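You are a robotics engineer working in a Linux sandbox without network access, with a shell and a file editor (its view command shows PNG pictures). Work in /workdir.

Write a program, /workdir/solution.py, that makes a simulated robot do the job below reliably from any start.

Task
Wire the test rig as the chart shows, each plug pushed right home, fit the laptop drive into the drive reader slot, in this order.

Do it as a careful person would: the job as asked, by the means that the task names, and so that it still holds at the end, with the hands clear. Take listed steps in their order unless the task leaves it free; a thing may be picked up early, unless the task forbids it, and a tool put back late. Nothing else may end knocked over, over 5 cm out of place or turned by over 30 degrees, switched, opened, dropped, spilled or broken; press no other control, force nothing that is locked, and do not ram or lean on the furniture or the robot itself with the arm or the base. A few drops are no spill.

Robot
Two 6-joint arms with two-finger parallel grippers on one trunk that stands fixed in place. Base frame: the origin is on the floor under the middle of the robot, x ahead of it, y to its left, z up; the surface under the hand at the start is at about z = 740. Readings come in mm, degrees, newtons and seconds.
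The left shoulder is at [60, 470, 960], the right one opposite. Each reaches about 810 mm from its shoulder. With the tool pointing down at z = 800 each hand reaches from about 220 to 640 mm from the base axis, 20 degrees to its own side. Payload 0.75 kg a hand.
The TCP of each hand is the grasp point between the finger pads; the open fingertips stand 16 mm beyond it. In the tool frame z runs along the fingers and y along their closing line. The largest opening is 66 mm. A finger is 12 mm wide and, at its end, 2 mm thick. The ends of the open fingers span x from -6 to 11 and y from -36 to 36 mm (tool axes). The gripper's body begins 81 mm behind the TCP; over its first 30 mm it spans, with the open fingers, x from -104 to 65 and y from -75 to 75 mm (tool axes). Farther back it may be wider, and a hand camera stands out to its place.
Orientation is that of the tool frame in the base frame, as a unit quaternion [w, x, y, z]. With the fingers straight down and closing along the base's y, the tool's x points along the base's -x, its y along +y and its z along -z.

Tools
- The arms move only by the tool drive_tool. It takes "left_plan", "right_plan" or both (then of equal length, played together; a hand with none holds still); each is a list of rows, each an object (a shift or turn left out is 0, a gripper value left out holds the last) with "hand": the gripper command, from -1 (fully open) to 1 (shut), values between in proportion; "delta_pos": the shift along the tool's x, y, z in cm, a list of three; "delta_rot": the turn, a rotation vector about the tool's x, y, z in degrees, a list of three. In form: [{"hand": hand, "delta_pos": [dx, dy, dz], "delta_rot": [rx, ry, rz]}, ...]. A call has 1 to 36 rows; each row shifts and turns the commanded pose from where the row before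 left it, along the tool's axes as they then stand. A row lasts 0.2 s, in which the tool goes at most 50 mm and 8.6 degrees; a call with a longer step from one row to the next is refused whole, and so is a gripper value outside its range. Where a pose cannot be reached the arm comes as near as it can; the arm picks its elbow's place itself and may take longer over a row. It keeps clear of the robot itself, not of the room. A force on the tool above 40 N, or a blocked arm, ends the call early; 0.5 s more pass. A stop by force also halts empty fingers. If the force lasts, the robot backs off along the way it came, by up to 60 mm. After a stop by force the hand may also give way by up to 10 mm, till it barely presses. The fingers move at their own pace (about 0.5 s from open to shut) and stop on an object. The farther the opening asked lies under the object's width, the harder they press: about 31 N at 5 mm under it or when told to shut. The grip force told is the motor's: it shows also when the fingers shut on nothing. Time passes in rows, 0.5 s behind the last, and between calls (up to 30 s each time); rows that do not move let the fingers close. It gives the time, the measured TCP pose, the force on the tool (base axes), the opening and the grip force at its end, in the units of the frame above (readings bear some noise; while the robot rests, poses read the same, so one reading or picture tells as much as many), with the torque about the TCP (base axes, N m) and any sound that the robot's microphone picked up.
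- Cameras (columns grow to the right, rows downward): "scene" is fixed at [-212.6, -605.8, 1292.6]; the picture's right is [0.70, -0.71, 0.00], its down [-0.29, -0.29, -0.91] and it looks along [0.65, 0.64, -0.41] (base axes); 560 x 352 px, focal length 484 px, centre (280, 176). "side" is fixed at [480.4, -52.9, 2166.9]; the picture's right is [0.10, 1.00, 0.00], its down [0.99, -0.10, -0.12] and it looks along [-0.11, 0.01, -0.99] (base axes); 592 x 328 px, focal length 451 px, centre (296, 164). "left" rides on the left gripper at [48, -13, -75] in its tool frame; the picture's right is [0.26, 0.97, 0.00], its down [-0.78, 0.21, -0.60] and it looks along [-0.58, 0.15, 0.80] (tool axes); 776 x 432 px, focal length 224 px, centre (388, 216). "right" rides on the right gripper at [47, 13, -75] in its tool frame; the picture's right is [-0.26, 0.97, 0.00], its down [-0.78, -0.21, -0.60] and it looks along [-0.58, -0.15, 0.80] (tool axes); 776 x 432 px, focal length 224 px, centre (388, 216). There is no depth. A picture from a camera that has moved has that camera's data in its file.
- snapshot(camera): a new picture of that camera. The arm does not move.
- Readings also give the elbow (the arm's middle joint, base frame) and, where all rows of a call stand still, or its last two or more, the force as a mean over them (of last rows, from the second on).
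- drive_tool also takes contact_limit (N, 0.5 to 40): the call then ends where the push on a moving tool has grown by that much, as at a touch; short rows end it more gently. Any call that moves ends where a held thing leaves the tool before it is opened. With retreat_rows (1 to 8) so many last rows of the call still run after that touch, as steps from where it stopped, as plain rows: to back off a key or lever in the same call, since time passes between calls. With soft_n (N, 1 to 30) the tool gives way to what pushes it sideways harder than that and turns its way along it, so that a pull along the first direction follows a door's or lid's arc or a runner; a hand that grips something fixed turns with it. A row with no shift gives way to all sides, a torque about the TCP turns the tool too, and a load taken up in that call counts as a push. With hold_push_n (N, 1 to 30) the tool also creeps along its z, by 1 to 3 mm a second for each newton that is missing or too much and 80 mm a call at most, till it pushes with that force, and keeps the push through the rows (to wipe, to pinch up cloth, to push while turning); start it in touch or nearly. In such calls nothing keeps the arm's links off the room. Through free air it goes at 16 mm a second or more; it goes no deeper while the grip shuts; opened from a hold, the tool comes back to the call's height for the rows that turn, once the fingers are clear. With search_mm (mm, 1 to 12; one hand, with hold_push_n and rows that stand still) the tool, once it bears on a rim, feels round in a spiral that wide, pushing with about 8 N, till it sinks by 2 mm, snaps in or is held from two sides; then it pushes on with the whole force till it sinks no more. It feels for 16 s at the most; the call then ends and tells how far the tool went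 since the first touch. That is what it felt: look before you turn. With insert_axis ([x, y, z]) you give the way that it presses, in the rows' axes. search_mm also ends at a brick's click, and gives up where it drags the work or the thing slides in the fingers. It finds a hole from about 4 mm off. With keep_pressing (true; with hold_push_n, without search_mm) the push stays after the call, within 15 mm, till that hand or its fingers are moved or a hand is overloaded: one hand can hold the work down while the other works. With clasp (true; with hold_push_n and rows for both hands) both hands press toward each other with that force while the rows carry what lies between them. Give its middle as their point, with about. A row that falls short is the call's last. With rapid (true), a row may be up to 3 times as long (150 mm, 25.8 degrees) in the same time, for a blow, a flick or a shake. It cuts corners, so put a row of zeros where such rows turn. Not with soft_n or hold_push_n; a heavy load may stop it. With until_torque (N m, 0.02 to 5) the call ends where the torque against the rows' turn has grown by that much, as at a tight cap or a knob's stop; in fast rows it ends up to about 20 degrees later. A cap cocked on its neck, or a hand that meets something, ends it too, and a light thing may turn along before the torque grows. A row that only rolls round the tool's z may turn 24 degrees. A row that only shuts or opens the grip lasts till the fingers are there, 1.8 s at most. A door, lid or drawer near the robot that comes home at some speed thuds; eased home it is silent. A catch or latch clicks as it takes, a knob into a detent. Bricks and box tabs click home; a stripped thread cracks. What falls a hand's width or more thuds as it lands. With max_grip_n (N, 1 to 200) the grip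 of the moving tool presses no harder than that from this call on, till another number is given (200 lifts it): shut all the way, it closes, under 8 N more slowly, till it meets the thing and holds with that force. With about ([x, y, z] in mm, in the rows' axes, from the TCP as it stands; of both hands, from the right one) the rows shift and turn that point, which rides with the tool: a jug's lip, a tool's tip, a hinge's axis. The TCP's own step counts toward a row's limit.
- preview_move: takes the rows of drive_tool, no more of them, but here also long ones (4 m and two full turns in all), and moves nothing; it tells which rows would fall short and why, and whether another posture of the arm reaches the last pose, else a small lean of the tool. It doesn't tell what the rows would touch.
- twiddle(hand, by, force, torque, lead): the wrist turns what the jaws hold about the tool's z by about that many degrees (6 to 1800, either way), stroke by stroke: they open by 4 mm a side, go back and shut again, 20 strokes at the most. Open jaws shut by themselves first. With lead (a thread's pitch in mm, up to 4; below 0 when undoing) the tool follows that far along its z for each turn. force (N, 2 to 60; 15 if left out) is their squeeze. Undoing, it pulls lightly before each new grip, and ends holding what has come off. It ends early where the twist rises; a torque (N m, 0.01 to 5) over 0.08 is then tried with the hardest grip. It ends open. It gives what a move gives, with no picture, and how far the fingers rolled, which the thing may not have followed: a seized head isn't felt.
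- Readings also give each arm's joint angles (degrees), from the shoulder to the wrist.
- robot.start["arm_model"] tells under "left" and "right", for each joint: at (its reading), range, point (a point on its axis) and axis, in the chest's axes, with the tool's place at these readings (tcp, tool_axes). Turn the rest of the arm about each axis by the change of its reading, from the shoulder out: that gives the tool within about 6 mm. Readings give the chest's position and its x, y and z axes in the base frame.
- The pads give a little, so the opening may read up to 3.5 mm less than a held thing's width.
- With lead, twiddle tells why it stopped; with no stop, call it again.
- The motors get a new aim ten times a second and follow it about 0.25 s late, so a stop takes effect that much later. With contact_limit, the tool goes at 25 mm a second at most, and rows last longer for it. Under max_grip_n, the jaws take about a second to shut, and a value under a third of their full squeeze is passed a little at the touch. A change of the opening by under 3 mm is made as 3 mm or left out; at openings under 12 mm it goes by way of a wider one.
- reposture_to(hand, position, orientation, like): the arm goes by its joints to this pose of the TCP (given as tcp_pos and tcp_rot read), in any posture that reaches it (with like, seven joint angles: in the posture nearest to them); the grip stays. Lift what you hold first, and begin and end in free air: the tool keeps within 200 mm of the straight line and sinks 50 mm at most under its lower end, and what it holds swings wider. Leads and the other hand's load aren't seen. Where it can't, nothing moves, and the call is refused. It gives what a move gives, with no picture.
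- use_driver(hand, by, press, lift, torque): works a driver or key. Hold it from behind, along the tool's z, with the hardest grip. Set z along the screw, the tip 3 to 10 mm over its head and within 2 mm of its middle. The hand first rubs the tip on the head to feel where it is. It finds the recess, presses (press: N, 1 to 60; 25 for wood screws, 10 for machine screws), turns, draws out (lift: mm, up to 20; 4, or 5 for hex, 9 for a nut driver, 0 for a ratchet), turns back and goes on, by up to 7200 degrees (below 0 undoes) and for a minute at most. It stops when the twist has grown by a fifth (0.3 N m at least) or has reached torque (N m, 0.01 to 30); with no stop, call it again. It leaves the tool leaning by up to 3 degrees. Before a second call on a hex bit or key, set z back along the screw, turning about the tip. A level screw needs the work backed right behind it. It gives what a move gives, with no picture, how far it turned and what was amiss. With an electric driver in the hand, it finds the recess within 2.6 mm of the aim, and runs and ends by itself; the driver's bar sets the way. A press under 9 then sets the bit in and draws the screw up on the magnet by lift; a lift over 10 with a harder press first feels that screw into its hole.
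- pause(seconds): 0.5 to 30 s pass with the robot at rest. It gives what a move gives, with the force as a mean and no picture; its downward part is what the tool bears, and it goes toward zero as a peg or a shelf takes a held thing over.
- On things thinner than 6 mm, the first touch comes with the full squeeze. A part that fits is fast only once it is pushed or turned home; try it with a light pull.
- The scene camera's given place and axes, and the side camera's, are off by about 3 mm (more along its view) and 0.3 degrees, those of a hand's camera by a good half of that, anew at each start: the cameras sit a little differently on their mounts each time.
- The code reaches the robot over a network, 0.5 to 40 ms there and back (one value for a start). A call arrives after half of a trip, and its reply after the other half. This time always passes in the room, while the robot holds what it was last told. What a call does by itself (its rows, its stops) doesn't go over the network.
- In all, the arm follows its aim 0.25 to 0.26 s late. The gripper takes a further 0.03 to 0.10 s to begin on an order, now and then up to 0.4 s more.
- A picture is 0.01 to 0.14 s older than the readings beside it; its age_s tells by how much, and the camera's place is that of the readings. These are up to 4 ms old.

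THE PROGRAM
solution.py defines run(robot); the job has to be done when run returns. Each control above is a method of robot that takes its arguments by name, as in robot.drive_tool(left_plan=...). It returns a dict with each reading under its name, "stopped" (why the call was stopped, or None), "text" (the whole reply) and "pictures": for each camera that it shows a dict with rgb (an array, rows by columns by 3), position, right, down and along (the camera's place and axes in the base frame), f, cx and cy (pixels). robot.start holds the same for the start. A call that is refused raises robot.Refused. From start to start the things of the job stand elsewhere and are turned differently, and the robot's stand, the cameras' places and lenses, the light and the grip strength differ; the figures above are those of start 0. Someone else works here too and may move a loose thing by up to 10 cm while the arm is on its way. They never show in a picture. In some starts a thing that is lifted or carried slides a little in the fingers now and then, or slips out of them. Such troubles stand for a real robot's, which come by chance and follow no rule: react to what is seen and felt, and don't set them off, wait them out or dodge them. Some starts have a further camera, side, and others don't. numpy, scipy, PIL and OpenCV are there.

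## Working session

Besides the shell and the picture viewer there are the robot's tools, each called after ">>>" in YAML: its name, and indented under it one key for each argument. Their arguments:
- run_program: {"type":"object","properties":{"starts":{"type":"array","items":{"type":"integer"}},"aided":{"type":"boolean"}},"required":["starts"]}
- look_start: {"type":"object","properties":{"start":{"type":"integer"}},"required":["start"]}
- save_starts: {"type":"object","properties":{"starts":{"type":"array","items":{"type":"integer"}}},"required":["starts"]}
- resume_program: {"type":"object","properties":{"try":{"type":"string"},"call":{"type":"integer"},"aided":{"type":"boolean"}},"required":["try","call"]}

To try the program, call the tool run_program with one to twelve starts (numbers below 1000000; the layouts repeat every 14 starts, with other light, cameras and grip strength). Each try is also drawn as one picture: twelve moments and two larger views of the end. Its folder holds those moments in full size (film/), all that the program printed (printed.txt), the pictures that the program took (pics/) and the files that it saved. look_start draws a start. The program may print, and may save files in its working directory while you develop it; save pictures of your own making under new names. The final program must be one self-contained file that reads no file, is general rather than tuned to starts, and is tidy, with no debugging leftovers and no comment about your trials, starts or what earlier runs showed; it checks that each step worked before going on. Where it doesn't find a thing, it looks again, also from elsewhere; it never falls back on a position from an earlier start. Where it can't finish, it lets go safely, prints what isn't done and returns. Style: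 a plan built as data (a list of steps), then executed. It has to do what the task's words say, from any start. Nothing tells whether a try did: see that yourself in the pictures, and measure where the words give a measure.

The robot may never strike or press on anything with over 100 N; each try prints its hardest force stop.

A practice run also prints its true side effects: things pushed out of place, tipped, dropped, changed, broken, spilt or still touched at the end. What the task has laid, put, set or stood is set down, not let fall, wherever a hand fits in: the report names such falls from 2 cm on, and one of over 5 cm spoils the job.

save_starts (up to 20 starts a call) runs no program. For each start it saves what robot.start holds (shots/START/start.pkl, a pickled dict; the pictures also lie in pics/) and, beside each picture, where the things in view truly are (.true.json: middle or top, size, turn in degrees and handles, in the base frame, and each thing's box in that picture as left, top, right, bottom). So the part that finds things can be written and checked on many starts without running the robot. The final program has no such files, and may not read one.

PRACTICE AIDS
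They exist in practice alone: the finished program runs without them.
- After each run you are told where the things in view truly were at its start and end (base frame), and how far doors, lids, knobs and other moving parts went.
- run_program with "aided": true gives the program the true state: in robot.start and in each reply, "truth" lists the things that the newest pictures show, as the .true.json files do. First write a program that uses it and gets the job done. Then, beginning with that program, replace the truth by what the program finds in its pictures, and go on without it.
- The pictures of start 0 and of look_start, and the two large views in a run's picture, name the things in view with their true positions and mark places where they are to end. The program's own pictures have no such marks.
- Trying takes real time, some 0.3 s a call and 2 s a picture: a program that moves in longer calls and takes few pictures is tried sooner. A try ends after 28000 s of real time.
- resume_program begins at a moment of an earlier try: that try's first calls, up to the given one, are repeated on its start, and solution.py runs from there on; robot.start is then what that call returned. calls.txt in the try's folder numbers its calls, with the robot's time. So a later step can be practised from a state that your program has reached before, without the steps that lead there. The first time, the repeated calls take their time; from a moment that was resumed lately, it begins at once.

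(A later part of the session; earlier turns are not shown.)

```bash
cd /workdir && cat src/a_base.py src/b_rig.py
```

```text
"""Wire the test rig as its chart shows, then fit the laptop drive into the drive reader slot.

All places are in the rig's frame, in mm: x runs into the devices' fronts (which lie in x = 0), y along the
rig to the left (the drive reader's socket is at y = 0) and z up from the bench top. The hand cameras find
this frame from the lettering on the fronts, which also calibrates the arms as they work.
"""
import base64
import itertools
from collections import Counter, namedtuple
from contextlib import suppress
from dataclasses import dataclass
from functools import cache, cached_property, partial

import cv2
import numpy as np
from scipy.spatial.transform import Rotation

# ----------------------------------------------------------------------------------------------- geometry

EX, EY, EZ = np.eye(3)
DOWN = np.diag([-1.0, 1.0, -1.0])


def turn(vector):
    """Rotation matrix of a rotation vector in degrees."""
    return cv2.Rodrigues(np.radians(np.asarray(vector, float)))[0]


def turn_of(matrix):
    """Rotation vector in degrees of a rotation matrix."""
    return np.degrees(Rotation.from_matrix(matrix).as_rotvec())


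def norm(vector):
    return float(np.linalg.norm(vector))


def unit(vector):
    return np.asarray(vector, float) / max(norm(vector), 1e-9)


def wrap(angle):
    return (angle + 180.0) % 360.0 - 180.0


def heading(vector):
    return float(np.degrees(np.arctan2(vector[1], vector[0])))


def hand_axes(lean, yaw=0.0):
    """Tool axes with the fingers leaning forward from straight down, then turned about the vertical."""
    return turn(EZ * yaw) @ turn(-EY * lean) @ DOWN


class Pose:
    """A rigid placement: axes R (as columns) and origin p."""

    def __init__(self, R=np.eye(3), p=(0, 0, 0)):
        self.R, self.p = np.array(R, float), np.array(p, float)

    def __matmul__(self, other):
        return Pose(self.R @ other.R, self.R @ other.p + self.p)

    def __call__(self, points):
        return np.asarray(points, float) @ self.R.T + self.p

    @property
    def inv(self):
        return Pose(self.R.T, -self.R.T @ self.p)

    def moved(self, shift=(0, 0, 0), by=(0, 0, 0)):
        """Shifted, and turned about its own origin, along the outer frame's axes."""
        return Pose(turn(by) @ self.R, self.p + shift)

    def minus(self, other):
        """The six numbers for which other.moved() gives this pose."""
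        return np.r_[self.p - other.p, turn_of(self.R @ other.R.T)]


def level(pose, z):
    """The pose laid level at this height."""
    return Pose(turn(EZ * heading(pose.R[:, 0])), [*pose.p[:2], z])


def swung(pose, pivot, shift=(0, 0, 0), by=(0, 0, 0)):
    """The pose turned about a point and shifted, all in its own axes."""
    return pose @ Pose(turn(by), np.add(pivot, shift)) @ Pose(p=-np.asarray(pivot, float))


def lattice(xs, ys, zs):
    return np.array(list(itertools.product(xs, ys, zs)), float)


def jacobian(function, x, step=1e-3):
    value = function(x)
    return value, np.stack([(function(x + d) - value) / step for d in np.eye(len(x)) * step], -1)


class View:
    """A picture with its camera's pose in the rig's frame."""

    def __init__(self, picture, pose):
        self.rgb = np.asarray(picture["rgb"], np.float32)
        self.grey = self.rgb @ np.float32([0.3, 0.55, 0.15])
        self.f = picture["f"]
        self.centre = np.array([picture["cx"], picture["cy"]]) - 0.5
        self.pose = pose
        self.free = np.ones(self.grey.shape, bool)
        self.located = False

    def project(self, points, pose=None):
        pose = pose or self.pose
        local = (np.asarray(points, float) - pose.p) @ pose.R
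        return self.centre + self.f * local[..., :2] / np.maximum(local[..., 2:], 1e-3)

    def rays(self, pixels):
        flat = (np.asarray(pixels, float) - self.centre) / self.f
        return np.concatenate([flat, np.ones_like(flat[..., :1])], -1) @ self.pose.R.T

    def on_plane(self, pixels, axis, level):
        rays = self.rays(pixels)
        return self.pose.p + rays * ((level - self.pose.p[axis]) / rays[..., axis])[..., None]

    def sample(self, image, pixels, outside=0):
        flat = np.clip(pixels, -9, 4000).astype(np.float32)
        if flat.ndim == 2:
            return self.sample(image, flat[None], outside)[0]
        return cv2.remap(image, flat[..., 0], flat[..., 1], cv2.INTER_LINEAR, borderValue=(outside,) * 3)

    @cached_property
    def white(self):
        """The colour of the bare bench top."""
        spots = np.array([(x, y, 0) for x in range(-190, -15, 8) for y in range(-150, 560, 8)], float)
        pixels = self.project(spots)
        colours = self.sample(self.rgb, pixels)[self.sees(pixels)]
        return np.median(colours, 0) if len(colours) > 10 else np.float32([110, 110, 110])

    def sees(self, pixels):
        return self.sample(self.free.astype(np.float32), pixels) > 0.99


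def strokes(start, end, count, trim=0.1):
    """Short pieces, as pairs of points, spread along a straight edge."""
    start, end = np.asarray(start, float), np.asarray(end, float)
    shares = np.linspace(trim, 1 - trim, count)[:, None, None] + np.array([0, 0.01])[:, None]
    return start + shares * (end - start)


Fit = namedtuple("Fit", "x cover found")


def fit_outline(view, shade, outline, spread):
    """Lay an outline on the edges of a shade image, which falls by about 1 from inside it to outside.

    outline(x) gives strokes in pixels, clockwise as seen; x is expected within spread of zero. The fit tells
    for each stroke whether it found its edge (1), missed it (0) or was hidden (nan).
    """
    x, chance = np.zeros(len(spread)), np.random.default_rng(0)
    for scatter, reach in ((1.0, 24), (0.4, 12), (0.15, 6), (0, 3), (0, 2), (0, 2)):
        pairs, J = jacobian(outline, x)
        along = pairs[:, 1] - pairs[:, 0]
        along /= np.linalg.norm(along, axis=1, keepdims=True) + 1e-9
        outward = along[:, ::-1] * [1, -1]
        J = np.einsum("ni,nia->na", outward, J[:, 0])
        steps = np.arange(-reach - 1, reach + 1.1, 0.5)
        grid = pairs[:, :1] + steps[:, None] * outward[:, None]
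        profile = sum(view.sample(shade, grid + k * along[:, None]) for k in (-1, 0, 1)) / 3
        clear = view.sees(grid)
        fall = (profile[:, :-4] - profile[:, 4:]) * (clear[:, :-4] & clear[:, 4:])
        rows, middle = np.arange(len(fall)), 2 * reach
        if scatter:
            trials = np.vstack([0 * x, chance.normal(size=(3000, len(x))) * spread * scatter])
            merit = cv2.GaussianBlur(np.minimum(np.maximum(fall, 0), 0.4), (0, 0), 0.5 + 3 * scatter, sigmaY=0.01)
            merit[:, [0, -1]] = 0
            cells = np.clip(np.round(2 * J @ trials.T).astype(int) + middle, 0, 2 * middle)
            prior = (((x + trials) / spread) ** 2).sum(1)
            x = x + trials[np.argmax(merit[rows[:, None], cells].mean(0) - 0.002 * prior)]
            continue
        peak = np.argmax(fall * np.exp(-(steps[2:-2] / (1.5 * reach)) ** 2), 1).clip(1, 2 * middle - 1)
        before, top, after = (fall[rows, peak + k] for k in (-1, 0, 1))
        miss = steps[peak + 2] + 0.5 * np.clip((before - after) / (2 * (before + after - 2 * top) - 1e-6), -1, 1)
        seen = clear[:, middle - 2:middle + 7].all(1)
        weight = seen * np.clip(top / 0.3, 0, 1) ** 2 * (top > 0.08) / 0.4 ** 2
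        step = 0 * x
        for slack in (2.0, 1.0, 0.7, 0.7):
            trust = weight / (1 + ((miss - J @ step) / slack) ** 2) ** 2
            H = (J.T * trust) @ J + np.diag(spread ** -2.0)
            step = np.linalg.solve(H, J.T @ (trust * miss) - x / spread ** 2)
        x = x + step
    return Fit(x, np.linalg.inv(H), np.where(seen, (top > 0.1) & (np.abs(miss - J @ step) < 0.9), np.nan))


# ------------------------------------------------------------------------------------------------ the rig

SOCKET_Z = 38.0
Device = namedtuple("Device", "left right top shade ink")
DEVICES = {
    "monitor": Device(558, 410, 71, 42, 185),
    "power unit": Device(391, 309, 81, 136, 36),
    "test computer": Device(289, 71, 76, 65, 165),
    "drive reader": Device(49, -49, 71, 54, 165),
    "router": Device(-71, -169, 71, 135, 36),
}
Socket = namedtuple("Socket", "y width height")
SOCKETS = {
    ("monitor", "VIDEO"): Socket(440, 15.2, 5.6),
    ("power unit", "12 V"): Socket(371, 6.5, None),
    ("power unit", "19 V"): Socket(329, 6.5, None),
    ("test computer", "VIDEO"): Socket(264, 15.2, 5.6),
    ("test computer", "DC IN"): Socket(222, 6.5, None),
    ("test computer", "USB 2"): Socket(180, 13.2, 5.6),
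    ("test computer", "USB 3"): Socket(138, 13.2, 5.6),
    ("test computer", "LAN"): Socket(96, 12.9, 9.1),
    ("drive reader", "DATA"): Socket(0, 13.2, 5.6),
    ("router", "LAN"): Socket(-96, 12.9, 9.1),
    ("router", "WAN"): Socket(-144, 12.9, 9.1),
}
LETTERING = """
@INK@
"""


class Fronts:
    """A drawing of the devices' fronts, by which a hand camera finds where it is."""

    LEFT, TOP, STEP = 570.0, 88.0, 0.5

    def __init__(self):
        ink = cv2.imdecode(np.frombuffer(base64.b64decode(LETTERING), np.uint8), cv2.IMREAD_GRAYSCALE) > 0
        y, z = np.meshgrid(self.LEFT - 0.25 * np.arange(ink.shape[1]), self.TOP - 0.25 * np.arange(ink.shape[0]))
        fine = np.full(ink.shape, 90, np.float32)
        for device in DEVICES.values():
            face = (y < device.left + 3) & (y > device.right - 3)
            fine[face] = np.where(ink[face], device.ink, device.shade)
        for socket in SOCKETS.values():
            across, up = np.abs(y - socket.y), np.abs(z - SOCKET_Z)
            beyond = (np.maximum(across - socket.width / 2, up - socket.height / 2) if socket.height
                      else np.hypot(across, up) - socket.width / 2)
            for rim, shade in ((0.6, 125), (0.0, 33)):
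                fine += (shade - fine) * np.clip(0.5 - (beyond - rim) / 0.25, 0, 1).astype(np.float32)
        self.drawing = cv2.GaussianBlur(fine, (0, 0), 0.8)[::2, ::2]
        self.grid = np.stack([0 * y, y, z], -1)[::2, ::2]
        self.patches = [self._window(s.y, SOCKET_Z, s.width + 5, (s.height or s.width) + 4) for s in SOCKETS.values()]
        words = cv2.morphologyEx(ink.astype(np.uint8), cv2.MORPH_CLOSE, np.ones((1, 25), np.uint8))
        for left, top, width, height, _ in cv2.connectedComponentsWithStats(words)[2][1:] / 4:
            headroom = 1.5 if top > 28 else 0.0
            for middle in np.linspace(left + 4.5, left + width - 4.5, max(2, int(width / 6))):
                self.patches.append(self._window(self.LEFT - middle, self.TOP - top - (height + 1.5 - headroom) / 2,
                                                 12, height + 1.5 + headroom))
        self.middles = np.array([self.grid[patch].mean((0, 1)) for patch in self.patches])
        self.sift = cv2.SIFT_create(contrastThreshold=0.02)
        self.keys = self.sift.detectAndCompute(cv2.GaussianBlur(self.drawing, (0, 0), 1.0).astype(np.uint8), None)

    def _window(self, y, z, width, height):
        rows = np.round((self.TOP - z + np.array([-height, height]) / 2) / self.STEP).astype(int)
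        columns = np.round((self.LEFT - y + np.array([-width, width]) / 2) / self.STEP).astype(int)
        return slice(rows[0], rows[1] + 1), slice(columns[0], columns[1] + 1)

    def _flatten(self, view, pose, margin):
        """The picture as it falls on the plane of the fronts, with a margin of so many cells all round."""
        corner = np.array([0, self.LEFT, self.TOP]) + (EY + EZ) * margin * self.STEP
        lens = np.array([[view.f, 0, view.centre[0]], [0, view.f, view.centre[1]], [0, 0, 1]])
        warp = lens @ pose.R.T @ np.c_[-EY * self.STEP, -EZ * self.STEP, corner - pose.p]
        size = self.drawing.shape[1] + 2 * margin, self.drawing.shape[0] + 2 * margin
        return cv2.warpPerspective(view.grey, warp, size, flags=cv2.INTER_CUBIC | cv2.WARP_INVERSE_MAP), corner

    def _match(self, view, pose, reach):
        """For each patch in sight: its place, where it shows on the plane, and how well it fits there."""
        margin = int(reach / self.STEP) + 2
        flat, _ = self._flatten(view, pose, margin)
        pixels = view.project(self.middles, pose)
        blurs = [1 / np.maximum(np.linalg.norm(view.project(self.middles + axis, pose) - pixels, axis=1), 0.05)
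                 for axis in (EY, EZ)]
        usable = (blurs[0] < 2.2) & (blurs[1] < 2.6)
        for dy, dz in itertools.product((-1, 1), repeat=2):
            usable &= view.sees(view.project(self.middles + [0, 5 * dy, 4 * dz], pose))
        found = []
        for k in np.flatnonzero(usable):
            rows, columns = self.patches[k]
            wide = self.drawing[rows.start - 8:rows.stop + 8, columns.start - 8:columns.stop + 8]
            patch = cv2.GaussianBlur(wide, (0, 0), 1.2 * blurs[0][k], sigmaY=1.2 * blurs[1][k])[8:-8, 8:-8]
            area = flat[rows.start:rows.stop + 2 * margin, columns.start:columns.stop + 2 * margin]
            score = cv2.matchTemplate(area, patch, cv2.TM_CCOEFF_NORMED)
            r, c = np.unravel_index(np.argmax(score), score.shape)
            if score[r, c] > 0.72 and 0 < r < 2 * margin and 0 < c < 2 * margin:
                offset = [(a - b) / (2 * (a + b - 2 * top) - 1e-9)
                          for a, top, b in (score[r, c - 1:c + 2], score[r - 1:r + 2, c])]
                shift = (np.array([0, c + offset[0], r + offset[1]]) - [0, margin, margin]) * self.STEP
                found.append((self.middles[k], self.middles[k] - shift, score[r, c]))
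        return [np.array(column) for column in zip(*found)]

    @staticmethod
    def _consensus(places, shown, tolerance):
        """The largest set of matches that one shift, turn and stretch of the plane explains."""
        a, b = places[:, 1] + 1j * places[:, 2], shown[:, 1] + 1j * shown[:, 2]
        i, j = np.triu_indices(len(a))
        apart = np.abs(a[i] - a[j]) > 12
        factor = np.where(apart, (b[i] - b[j]) / np.where(apart, a[i] - a[j], 1), 1)
        miss = np.abs(b[i, None] + factor[:, None] * (a - a[i, None]) - b)
        agree = (miss < tolerance + 0.015 * np.abs(a - a[i, None])) & (np.abs(factor - 1) < 0.3)[:, None]
        return agree[np.argmax(agree.sum(1))]

    @staticmethod
    def _solve(view, prior, spread, pose, places, pixels, noise):
        """The camera pose that best fits the matches and the prior, its covariance, and the matches kept."""
        x = pose.minus(prior)
        for slack in (30, 10, 5, 3, 2.5, 2.5):
            miss, J = jacobian(lambda v: (view.project(places, prior.moved(v[:3], v[3:])) - pixels) / noise[:, None], x)
            weight = 1 / (1 + (miss ** 2).sum(1) / slack ** 2) ** 2
            H = np.einsum("n,nia,nib->ab", weight, J, J) + np.diag(spread ** -2.0)
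            x = x - np.linalg.solve(H, np.einsum("n,nia,ni->a", weight, J, miss) + x / spread ** 2)
        return prior.moved(x[:3], x[3:]), np.linalg.inv(H), weight > 0.2

    def locate(self, view, doubt):
        """Correct the view's pose, which may be so many mm off. Tells whether the fronts were recognised."""
        prior = pose = view.pose
        spread = np.repeat([doubt, doubt / 3], 3).astype(float)
        for reach in (3 + 2 * doubt, 2.5, 1.5):
            found = self._match(view, pose, reach)
            if not found or len(found[0]) < 4:
                return False
            keep = self._consensus(found[0], found[1], 1.2) if reach > 3 else slice(None)
            places, shown, score = (column[keep] for column in found)
            pose, cover, kept = self._solve(view, prior, spread, pose, places, view.project(shown, pose),
                                            0.12 + 1.5 * (1 - score))
        if kept.sum() < 5 or np.ptp(places[kept, 1]) < 20 or score[kept].mean() < 0.82:
            return False
        view.pose, view.cover, view.matches, view.located = pose, cover, places[kept], True
        return True

    def search(self, view):
        """Like locate, for a view whose pose is only roughly known."""
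        margin = 150
        flat, corner = self._flatten(view, view.pose, margin)
        keys, marks = self.sift.detectAndCompute(np.clip(flat, 0, 255).astype(np.uint8), None)
        if marks is None or len(keys) < 10:
            return False
        pairs = [m for near in cv2.BFMatcher().knnMatch(self.keys[1], marks, k=2) for m in near
                 if abs(wrap(self.keys[0][m.queryIdx].angle - keys[m.trainIdx].angle)) < 20
                 and 0.7 < self.keys[0][m.queryIdx].size / keys[m.trainIdx].size < 1.4]
        pairs = sorted(pairs, key=lambda m: m.distance)[:160]
        if len(pairs) < 8:
            return False
        places = [0, self.LEFT, self.TOP] - self.STEP * np.array([(0, *self.keys[0][m.queryIdx].pt) for m in pairs])
        shown = corner - self.STEP * np.array([(0, *keys[m.trainIdx].pt) for m in pairs])
        keep = self._consensus(places, shown, 1.5)
        rough = view.pose
        prior = rough.moved((places - shown)[keep].mean(0))
        view.pose = self._solve(view, prior, np.repeat([25.0, 4.0], 3), prior, places[keep],
                                view.project(shown[keep]), np.full(keep.sum(), 0.7))[0]
        if self.locate(view, 4) and self.locate(view, 4) and len(view.matches) >= 12:
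            return True
        view.pose, view.located = rough, False
        return False
```

```bash
cd /workdir && cat src/c_arm.py src/d_plug.py src/e_drive.py
```

```text
# ----------------------------------------------------------------------------------------------- the arms

JOINTS = [0, 1, 3, 4, 5, 6]
STIFFNESS = np.array([4.3, 4.3, 4.8, 1.2, 3.0, 1.0])  # N m per degree
WORKING_POSTURE = np.array([52.0, 42, 87, -45, 37, 87])
BENCH_Z = 740.0
TIP_Z, TIP_X = 15.6, (-1.1, 8.7)
MOUNTS = {"left": Pose(turn([-31.15, -24.0, 72.43]), [47.3, -12.5, -75.4]),
          "right": Pose(turn([-25.67, -33.38, 100.78]), [47.3, 12.5, -75.4])}
FINGER = [np.array(piece, float) for piece in (
    [(8.7, 0, 15.6), (-1.1, 0, 15.6), (8.7, 2.3, 15.6), (18.7, 22.7, -33), (-27, 7.3, -56), (6, 7, -58)],
    [(x, y, z) for x, z in ((25, -58), (28, -50), (25, -41), (18, -36), (8, -35), (-1, -43)) for y in (5, 26.5)],
    list(itertools.product((-23, 18.5), (8, 29), (-49, -68))))]


class Trouble(Exception):
    """A step that cannot be done."""


class Arm:
    """One arm with its hand camera.

    Its joint readings are a few degrees off and its camera a few mm; both errors, and the rig's place, are
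    estimated from every picture in which the fronts are recognised. Its joints trail their command by
    friction, so each move first takes up that play in the direction in which the joint is to go.
    """

    def __init__(self, robot, side, fronts):
        self.robot, self.side, self.fronts, start = robot, side, fronts, robot.start
        self.sign = 1 if side == "left" else -1
        model = start["arm_model"][side]
        chest = Pose(np.transpose(start["chest axes"]), start["chest position"])
        self.zero, self.limits = np.array(model["at"])[JOINTS], np.array(model["range"])[JOINTS]
        self.pivots = chest(np.array(model["point"])[JOINTS])
        self.axes = np.array([chest.R @ unit(model["axis"][k]) for k in JOINTS])
        self.home = chest @ Pose(turn(turn_of(np.transpose(model["tool_axes"]))), model["tcp"])
        # The state: six joint errors, the camera's shift and turn on its mount, the rig's place and turn.
        self.state = np.r_[np.zeros(12), 500, -220, BENCH_Z, 0]
        self.cover = np.diag(np.r_[1.5, 1.5, 1.5, 4, 1.5, 2.5, 1, 1, 3, 0.2, 0.2, 0.2, 30, 100, 5, 1] ** 2)
        self.grip = -1.0
        self.lag = np.zeros(6)
        self.note(start)
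        self.seen_at = self.q

    def chain(self, q):
        """The tool's pose in the base frame at these joint angles, and each joint's axis and pivot."""
        pose, axes, pivots = Pose(), [], []
        for axis, pivot, angle in zip(self.axes, self.pivots, q - self.zero):
            axes.append(pose.R @ axis)
            pivots.append(pose(pivot))
            R = turn(axis * angle)
            pose = pose @ Pose(R, pivot - R @ pivot)
        return pose @ self.home, np.array(axes), np.array(pivots)

    def solve(self, target, q):
        """Joint angles near q for a pose in the base frame, and by how many mm they fall short of it."""
        scale = np.array([1, 1, 1, 3, 3, 3])
        for _ in range(40):
            pose, axes, pivots = self.chain(q)
            miss = target.minus(pose) * scale
            if norm(miss) < 0.02:
                break
            J = np.vstack([np.radians(np.cross(axes, pose.p - pivots)).T, axes.T]) * scale[:, None]
            step = np.linalg.solve(J.T @ J + 0.02 * np.eye(6), J.T @ miss)
            q = np.clip(q + step * min(1, 25 / max(norm(step), 1e-9)), self.limits[:, 0] + 3, self.limits[:, 1] - 3)
        return q, norm(miss)

    def rig(self, state):
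        return Pose(turn(EZ * state[15]), state[12:15])

    def mount(self, state):
        return MOUNTS[self.side] @ Pose(turn(state[9:12]), state[6:9])

    def tool_for(self, state):
        return self.rig(state).inv @ self.chain(self.q + state[:6])[0]

    def camera_for(self, state):
        return self.tool_for(state) @ self.mount(state)

    @property
    def tool(self):
        return self.tool_for(self.state)

    @property
    def middle(self):
        """The y of the robot's middle."""
        return -self.state[13]

    def joints_for(self, target, q):
        q, short = self.solve(self.rig(self.state) @ target, q + self.state[:6])
        return q - self.state[:6], short

    def reaches(self, target, bend=48):
        """Whether the tool gets to this pose with the elbow still bent by so many degrees."""
        q, short = self.joints_for(target, WORKING_POSTURE)
        return short < 0.5 and q[2] > bend

    def play(self, q):
        """How far each joint's command is ahead of it while it turns down, and while it turns up."""
        pose, axes, pivots = self.chain(q)
        ends = np.array([pivots[1], pivots[2], pivots[4], pose.p])
        levers = (ends[:-1] + ends[1:]) / 2 - pivots[1]
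        load = abs(np.cross(np.array([0.8, 0.9, 0.9]) @ levers, EZ) @ axes[1]) * 9.81e-3
        return (np.array([-0.14, 0.9 - 0.3 * load, -0.55, -0.15, -0.15, -0.15]),
                np.array([0.17, 2.0 - 0.15 * load, 0.4, 0.15, 0.15, 0.15]))

    def note(self, reply):
        """Take in a reply's readings."""
        w, x, y, z = reply[self.side + "_tcp_rot"]
        read = Pose(Rotation.from_quat([x, y, z, w]).as_matrix(), reply[self.side + "_tcp_pos"])
        q = np.array(reply[self.side + "_joint angles"])[JOINTS]
        pose, axes, pivots = self.chain(q)
        J = np.vstack([np.radians(np.cross(axes, pose.p - pivots)).T, axes.T])
        self.q = q + np.linalg.solve(J.T @ J + np.eye(6), J.T @ read.minus(pose))
        self.opening = reply[self.side + "_opening"]
        self.force = np.array(reply[self.side + "_contact_force"])  # dbg
        self.stopped = reply.get("stopped")
        self.heard = str(reply.get("heard") or "")

    def drive(self, rows, **options):
        self.note(self.robot.drive_tool(**{self.side + "_plan": rows}, **options))
        if "commanded pose is now the measured" in (self.stopped or ""):
            self.lag = np.mean(self.play(self.q), 0)

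    def still(self, count):
        return [{"hand": self.grip}] * count

    def rows_for(self, step, longest):
        """Rows of so many mm at most that move the command by a step given in its own axes."""
        parts = int(max(norm(step.p), 4 * norm(turn_of(step.R))) / longest) + 1
        piece = turn_of(step.R) / parts
        return [{"hand": self.grip, "delta_pos": (turn(-piece * k) @ step.p / parts / 10).tolist(),
                 "delta_rot": piece.tolist()} for k in range(parts)]

    def open_to(self, width):
        self.grip = float(np.clip(1 - width / 33, -1, 1))
        self.drive(self.still(3))

    def go(self, *targets, pace=25.0, opening=None, **options):
        """Move the tool along straight lines through these poses, so many mm to a row, easing in at the end."""
        if opening is not None:
            self.grip = float(np.clip(1 - opening / 33, -1, 1))
        q, lag, pose = self.q, self.lag, self.tool
        aim, rows, ways = self.chain(q + lag)[0], [], np.zeros(6)
        for target in targets:
            left = np.inf
            while left > 0:
                gap = target.minus(pose)
                length = max(norm(gap[:3]), 4 * norm(gap[3:]), 1e-6)
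                stride = min(pace, max(0.5 * length, 2.0) if target is targets[-1] else pace)
                left, gap = length - stride, gap * min(1, stride / length)
                pose = pose.moved(gap[:3], gap[3:])
                wanted, short = self.joints_for(pose, q)
                if short > 2:
                    raise Trouble(f"the {self.side} arm cannot reach there")
                low, high = self.play(wanted)
                moves = np.abs(wanted - q) > 0.03
                ways = np.where(moves, np.sign(wanted - q), ways)
                lag = np.where(ways > 0, high, np.where(ways < 0, low, np.clip(lag, low, high)))
                q = np.where(moves, wanted, q)
                step = aim.inv @ self.chain(q + lag)[0]
                rows += self.rows_for(step, np.clip(1.5 * stride, 6, 32))
                aim = aim @ step
        rows += self.still(1)
        before, planned = self.q, q + lag
        for k in range(0, len(rows), 36):
            self.drive(rows[k:k + 36], **options)
            if self.stopped:
                break
        low, high = self.play(self.q)
        turned = ways * (self.q - before) > 0.06
        self.lag = np.clip(np.where(turned, lag, planned - self.q), low - 0.3, high + 0.3)
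        self.record(before, q, planned, ways)  # dbg

    def shift(self, vector, point=(0, 0, 0), care=(1, 1, 1), pace=1.5, free=True):
        """Move a point that rides with the tool by a small step, without a commanded turn, which would jolt it."""
        pose, axes, pivots = self.chain(self.q)
        per_mm = np.linalg.inv(np.vstack([np.radians(np.cross(axes, pose.p - pivots)).T, axes.T]))[:, :3]
        true, axes, pivots = self.chain(self.q + self.state[:6])
        effect = np.radians(np.cross(axes, true(point) - pivots)) @ self.rig(self.state).R
        low, high = self.play(self.q)
        best, chance = np.asarray(vector, float), np.random.default_rng(0)
        for scatter in (8, 3, 1, 0.3):
            trials = np.vstack([best, best + scatter * chance.normal(size=(1500, 3))])
            lag = self.lag + trials @ per_mm.T
            moved = lag - np.clip(lag, low, high)
            cost = ((((moved @ effect - vector) * care) ** 2).sum(1) + 0.5 * ((moved @ axes) ** 2).sum(1)
                    + 0.005 * ((trials - vector) ** 2).sum(1))
            best = trials[np.argmin(cost)]
        count = min(int(norm(best) / pace) + 1, 34)
        step = self.chain(self.q + self.lag)[0].R.T @ best / count / 10
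        before, planned = self.q, self.q + self.lag + per_mm @ best
        self.drive([{"hand": self.grip, "delta_pos": step.tolist()}] * count + self.still(1))
        ways = np.sign(per_mm @ best)
        if free:
            edge = np.where(ways > 0, high, low)
            self.lag = np.where(ways * (self.q - before) > 0.1, edge, np.clip(planned - self.q, low, high))
        elif not self.stopped:
            self.lag = planned - self.q
        self.record(before, before + moved[np.argmin(cost)], planned, ways)  # dbg

    def press(self, force, point):
        """Push with this force through a point that rides with the tool, each joint's command leading by its share."""
        true, axes, pivots = self.chain(self.q + self.state[:6])
        force, levers = self.rig(self.state).R @ force, np.cross(axes, true(point) - pivots)
        ways = np.linalg.solve(np.vstack([np.radians(levers).T, axes.T]), np.r_[unit(force), 0, 0, 0])
        low, high = self.play(self.q)
        lag = low + (high - low) * np.clip(0.5 + ways / 0.06, 0, 1) + levers @ force / 1000 / STIFFNESS
        step, planned = self.chain(self.q + self.lag)[0].inv @ self.chain(self.q + lag)[0], self.q + lag
        self.drive(self.rows_for(step, 3.0) + self.still(1))
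        if not self.stopped:
            self.lag = planned - self.q

    def settle(self, place, point=(0, 0, 0), care=(1, 1, 1), within=0.6, tries=4):
        """Shift until a point that rides with the tool is so many mm from a place. Tells whether it got there."""
        for attempt in range(tries + 1):
            miss = place - self.tool(point)
            if norm(miss * care) < within:
                return True
            if attempt < tries:
                self.shift(miss, point, care)
        return False

    def update(self, miss, noise):
        """A Kalman step: miss(state) should be zero but for noise with this covariance."""
        state = self.state
        value, H = jacobian(miss, state)
        if value @ np.linalg.solve(H @ self.cover @ H.T + noise, value) > 16:  # a joint has shifted in its backlash
            self.cover[:6, :6] += 0.5 ** 2 * np.eye(6)
        for _ in range(3):
            value, H = jacobian(miss, state)
            gain = self.cover @ H.T @ np.linalg.inv(H @ self.cover @ H.T + noise)
            state = self.state - gain @ (value + H @ (self.state - state))
        self.state, self.cover = state, self.cover - gain @ H @ self.cover

    def snapshot(self):
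        """A picture with the camera's expected pose; the fingers are masked."""
        view = View(self.robot.snapshot(camera=self.side)["pictures"][self.side], self.camera_for(self.state))
        hidden = np.zeros(view.grey.shape, np.uint8)
        for piece, side in itertools.product(FINGER, (-1, 1)):
            pixels = view.project((piece + EY * self.opening / 2) * [1, side, 1], self.mount(self.state))
            cv2.fillConvexPoly(hidden, cv2.convexHull(np.round(pixels.clip(-3000, 3000)).astype(np.int32)), 1)
        view.free = cv2.dilate(hidden, np.ones((3, 3), np.uint8)) == 0
        return view

    def find_fingers(self):
        """Measure the camera's place on its mount from the fingers' outline against a light background."""
        view = self.snapshot()
        view.free[:] = True
        front, back, base, ridge = (8.7, 0, 15.6), (-1.1, 0, 15.6), (-22.8, 6.1, -44.1), (13.8, 12.7, -9.1)
        edges = np.vstack([strokes(front, back, 6, 0.25), strokes(back, base, 14),
                           strokes(ridge, (8.7, 2.3, 15.6), 10)]) + EY * self.opening / 2
        edges = np.vstack([edges[:, ::-1], edges * [1, -1, 1]])
        spread = np.array([1, 1, 3.5, 0.2, 0.2, 0.2])
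        fit = fit_outline(view, -view.grey / 60, lambda x: view.project(edges, self.mount(np.r_[np.zeros(6), x])),
                          spread)
        if np.nanmean(fit.found) < 0.8:
            return False
        self.update(lambda state: state[6:12] - fit.x, 2 * fit.cover)
        return True

    def look(self):
        """A picture; where it shows the fronts, its pose and the arm's calibration are corrected by them."""
        view = self.snapshot()
        self.cover[:6, :6] += np.diag(0.03 ** 2 + (0.006 * np.abs(self.q - self.seen_at)) ** 2)
        self.seen_at = self.q
        H = jacobian(lambda state: self.camera_for(state)(EZ * 120), self.state)[1]
        doubt = 1.0 + 2 * np.sqrt(np.trace(H @ self.cover @ H.T))
        expected = view.pose  # dbg
        if (doubt < 12 and self.fronts.locate(view, doubt)) or self.fronts.search(view):
            noise = 2 * view.cover + np.diag(np.repeat([0.2, 0.08], 3) ** 2)
            self.update(lambda state: self.camera_for(state).minus(view.pose), noise)
            view.surprise, view.raw = view.pose.minus(expected), view.pose  # dbg
            view.pose = self.camera_for(self.state)
        view.doubt = doubt  # dbg
        return view


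# ---------------------------------------------------------------------------------------------- the plugs

BOOT_WIDTH, CABLE_WIDTH, CABLE_LENGTH = 7.3, 4.5, 250.0
Sight = namedtuple("Sight", "pose quality")


def best_sight(measure, guesses, enough):
    """Measure from one guess after another, until the fit is good enough. Gives the best sight."""
    best = Sight(None, -1)
    for guess in guesses:
        best = max(best, measure(guess), key=lambda sight: sight.quality)
        if best.quality > enough:
            break
    return best


def fit_solid(view, shade, edges, pose, spread, least_seen):
    """Fit the pose of a thing by its edges. The quality is the share that is found of those in sight."""
    def placed(x):
        return pose @ Pose(turn(x[3:]), x[:3])

    fit = fit_outline(view, shade, lambda x: view.project(placed(x)(edges)), np.array(spread, float))
    return Sight(placed(fit.x), np.nansum(fit.found) / max(np.isfinite(fit.found).sum(), least_seen * len(edges), 12))


class Plug:
    """A kind of plug. Its frame lies in the middle of its body's front face, with x towards the nose."""

    def __init__(self, tint, length, width, height, nose, corner=0.8, seat=-0.5):
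        self.tint, self.length, self.width, self.height = np.float32(tint), length, width, height
        self.nose, self.seat = nose, seat
        angles = np.radians(np.arange(7.5, 360, 15))
        ring = np.c_[0 * angles, np.cos(angles), np.sin(angles)]
        core = np.sign(ring) * [0, width / 2 - corner, height / 2 - corner]
        sections = (0, 0.8), (0.25, 0.25), (0.8, 0), (length - 0.8, 0), (length - 0.25, 0.25), (length, 0.8)
        self.body = np.vstack([core + ring * (corner - inset) - EX * depth for depth, inset in sections])
        self.boot = np.vstack([ring * BOOT_WIDTH / 2 - EX * length, ring * 2.8 - EX * (length + 10.5)])

    def shade(self, view):
        """An image that is about 1 higher on this plug than on the bench."""
        return view.rgb / view.white @ self.tint

    def edges(self, view, pose):
        """Strokes along the outline of body and boot, in the plug's frame."""
        hulls = []
        for solid in (self.body, self.boot):
            pixels = view.project(pose(solid)).astype(np.float32)
            order = cv2.convexHull(pixels, returnPoints=False)[:, 0]
            hulls.append((solid[np.r_[order, order[0]]], pixels[np.r_[order, order[0]]]))
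        found = []
        for (points, pixels), (_, other) in zip(hulls, hulls[::-1]):
            run = np.r_[0, np.cumsum(np.linalg.norm(np.diff(pixels, axis=0), axis=1))]
            count = int(np.clip(run[-1] / 2, 20, 80))
            stops = np.linspace(0, run[-1], count, endpoint=False)[:, None] + [-1.5, 0, 0.02, 1.5]
            walk = np.stack([np.interp(stops, run, column, period=run[-1]) for column in points.T], -1)
            seen = view.project(pose(walk))
            steps = np.diff(seen @ [1, 1j], axis=1)
            straight = np.abs(np.angle(steps[:, 2] / steps[:, 0])) < 0.4
            apart = np.array([cv2.pointPolygonTest(other, tuple(pixel), True) < -2 for pixel in seen[:, 1]])
            found.append(walk[straight & apart & (walk[:, 1, 0] > self.boot[-1, 0] + 1)][:, 1:3])
        return np.vstack(found)

    def measure(self, view, pose, spread, least_seen=0.6):
        """The pose that lays the outline on the picture, within so many mm and degrees along the plug's own axes."""
        return fit_solid(view, self.shade(view), self.edges(view, pose), pose, spread, least_seen)

    def mask(self, view):
        """For each pixel, from 0 to 1, whether it has this lead's colour."""
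        light = view.rgb / view.white
        if self.tint.sum() < -1:
            return np.clip((0.5 - light.max(2)) / 0.15, 0, 1) * np.clip(3 - 10 * np.ptp(light, axis=2) / 0.5, 0, 1)
        return np.clip(light @ self.tint / (light.mean(2) + 0.1) / 0.4 - 0.9, 0, 1)

    def find(self, view):
        """The poses of the plugs of this kind that the picture shows lying on the bench, the best first."""
        mask, cell = self.mask(view) * view.free, 1.5
        xs, ys = np.arange(-190, 12, cell), np.arange(-330, 650, cell)
        spots = np.stack(np.meshgrid(xs, ys[np.abs(ys - view.pose.p[1]) < 300], [0], indexing="ij"), -1)[:, :, 0]
        plan = np.minimum(*(view.sample(mask, view.project(spots + EZ * (self.height / 2 + k))) for k in (-2, 2)))
        offsets = (np.arange(-22, 23)[:, None] + 1j * np.arange(-22, 23)) * cell
        yaws, scores = np.arange(0, 360, 10), []
        for yaw in yaws:
            local = offsets * np.exp(-1j * np.radians(yaw))
            along, across = local.real, np.abs(local.imag)
            beyond = np.maximum(np.abs(along) - self.length / 2, across - self.width / 2)
            body, boot = beyond < -1, (along < 0) & (beyond > 0) & (beyond < 10) & (across < 2)
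            around = (beyond > 3) & (beyond < 8) & ((along > 0) | (across > 6))
            kernel = 0.85 * body / body.sum() + 0.15 * boot / boot.sum() - around / around.sum()
            scores.append(cv2.filter2D(plan, -1, kernel))
        best, found = np.max(scores, 0), []
        for _ in range(8):
            peak = np.unravel_index(np.argmax(best), best.shape)
            if best[peak] < 0.55:
                break
            yaw = yaws[np.argmax([score[peak] for score in scores])]
            best[np.linalg.norm(spots - spots[peak], axis=2) < 15] = 0
            tries = []
            for way in (yaw, yaw + 180):
                pose = Pose(turn(EZ * way), spots[peak] + EZ * self.height / 2) @ Pose(p=EX * self.length / 2)
                tries.append(self.measure(view, pose, (3, 2, 0.3, 1, 1, 7)))
            found.append(max(tries, key=lambda sight: sight.quality))
        kept = []
        for sight in sorted(found, key=lambda sight: -sight.quality):
            if sight.quality > 0.72 and all(norm(self.middle(sight.pose) - self.middle(pose)) > 24 for pose in kept):
                kept.append(sight.pose)
        return kept

    def follow(self, view, pose):
        """Level poses, 7 mm apart, along the cable behind this plug as far as it shows, as if it lay on the bench."""
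        boot = view.on_plane(view.project(pose([[-self.length, 0, 0], [-self.length - 10, 0, -2]])), 2, 3.0)
        here = Pose(turn(EZ * heading(boot[0] - boot[1])), [*boot[1, :2], self.height / 2])
        mask, trail, gap = self.mask(view) * view.free, [], 0

        def share(way, xs, ys):
            return view.sample(mask, view.project(way(lattice(xs, ys, [3 - self.height / 2])))).mean()

        while len(trail) < 50 and gap < 4 and here.p[0] < 0:
            ways = [here @ Pose(turn(EZ * angle)) for angle in sorted(range(-42, 43, 6), key=abs)]
            shares = [share(way, range(-12, -2, 2), (-1, 0, 1)) for way in ways]
            gap = 0 if max(shares) > 0.3 else gap + 1
            here = (here if gap else ways[np.argmax(shares)]) @ Pose(p=-EX * 7)
            trail.append(here)
            if len(trail) > 20 and share(here, range(-10, 1, 2), range(-6, 7, 2)) > 0.65:  # the other plug's body
                break
        return trail[:len(trail) - gap]

    def handles(self, view, pose):
        """Where the lead can be gripped, from this plug's body back along its cable: level poses and widths."""
        return [*((pose @ Pose(p=-EX * depth), self.width) for depth in (5, 14, 23)),
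                (pose @ Pose(p=-EX * (self.length + 9)), BOOT_WIDTH),
                *((place, CABLE_WIDTH) for place in self.follow(view, pose)[:10])]

    def resting(self, pose):
        """A measured pose without its roll, and down on the bench unless it is seen well above it."""
        pitch = np.clip(-np.degrees(np.arcsin(pose.R[2, 0])), -15, 15)
        pose = level(pose, pose.p[2]) @ Pose(turn(EY * pitch))
        return pose.moved(-EZ * min(pose(self.body)[:, 2].min(), 1.5))

    def middle(self, pose):
        return pose(-EX * (self.length / 2 + 3))

    def is_covered(self, view, pose):
        """Whether another lead runs over this plug's body."""
        top = pose(lattice(range(-self.length, 0), (-1, 0, 1), [self.height / 2]))
        return (view.sample(other_leads(view, self), view.project(top)) > 0.5).sum() > 3

    def misfit(self, pose, socket):
        """How far a plug stands proud or askew in a socket: under 1 if it is right home."""
        x, y, z, _, pitch, yaw = pose.minus(socket)
        return max(self.seat - x, abs(y) / 1.3, abs(z) / 1.3, abs(pitch) / 2.8, abs(yaw) / 2.8)


PLUGS = {"black": Plug([-0.55, -0.55, -0.55], 31, 19.3, 11, 10),
         "red": Plug([1.5, -0.75, -0.75], 30, 11.7, 11.7, 10, corner=5.85, seat=1.2),
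         "blue": Plug([-1.0, -0.5, 1.5], 29, 15.4, 10, 10.5),
         "green": Plug([-1.2, 2.4, -1.2], 27, 14.4, 13, 14.5)}


def other_leads(view, *plugs):
    """For each pixel, from 0 to 1, whether it shows a lead other than those of these plugs."""
    return np.float32(np.max([other.mask(view) for other in PLUGS.values() if other not in plugs], 0) * view.free)


# ---------------------------------------------------------------------------------------------- the drive

# The drive's frame lies in its middle, with z up and the label facing -x.
DRIVE_SIZE = np.array([7.0, 70.0, 100.0])
DRIVE_FOOT = np.array([0, 0, -50.0])
LABEL = np.array([(-3.5, 29, -38), (-3.5, 29, 42.3), (-3.5, -29, 42.3), (-3.5, -29, -38)])
STANDING_Z = 55.0
SEATED = Pose(p=[44, 0, 121])
SLOT_DEPTH = 20.0


def measure_drive(view, pose, spread, lowest=-50):
    """The drive's pose by the outline of its label, of which all below a level is hidden."""
    edges = np.vstack([strokes(a, b, 20) for a, b in zip(LABEL, np.roll(LABEL, -1, 0))])
    return fit_solid(view, view.rgb[..., 0] / view.white[0] * 1.3, edges[edges[:, 0, 2] > lowest], pose, spread, 0.5)


def find_drive(view, level, xs, ys, yaws):
    """The upright drive, sought at these places by its label's orange stripe, or None."""
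    light = cv2.GaussianBlur(view.rgb / view.white, (0, 0), 1.0)
    red, green, blue = np.moveaxis(light, 2, 0)
    orange = np.clip((red - blue) / red.clip(0.3) / 0.5, 0, 1) * (np.abs(green / red.clip(0.3) - 0.55) < 0.2)
    paper = np.clip(light.min(2) / 0.8, 0, 1)
    probes = [(orange, 1.0, (18, 25), (-10, 5, 20, 35)), (orange, -1.0, (9, 34), (-10, 5, 20, 35)),
              (paper, 0.7, (-25, -10, 8), (-10, 20, 36)), (paper, -0.7, (-25, -10, 5, 20), (46,)),
              (paper, -0.3, (-32,), (0, 20, 40))]
    places = np.stack(np.meshgrid(xs, ys, [level]), -1).reshape(-1, 1, 3)
    scores = np.zeros((len(yaws), len(places)))
    for score, yaw in zip(scores, yaws):
        for image, weight, across, up in probes:
            points = np.array(list(itertools.product([-3.5], across, up))) @ turn(EZ * yaw).T
            score += weight * view.sample(np.float32(image * view.free), view.project(places + points)).mean(1)
    way, place = np.unravel_index(np.argmax(scores), scores.shape)
    sight = measure_drive(view, Pose(turn(EZ * yaws[way]), places[place, 0]), (4, 4, 0.5, 0.7, 0.7, 8), -15)
    return sight if scores[way, place] > 0.8 and sight.quality > 0.7 else None
```

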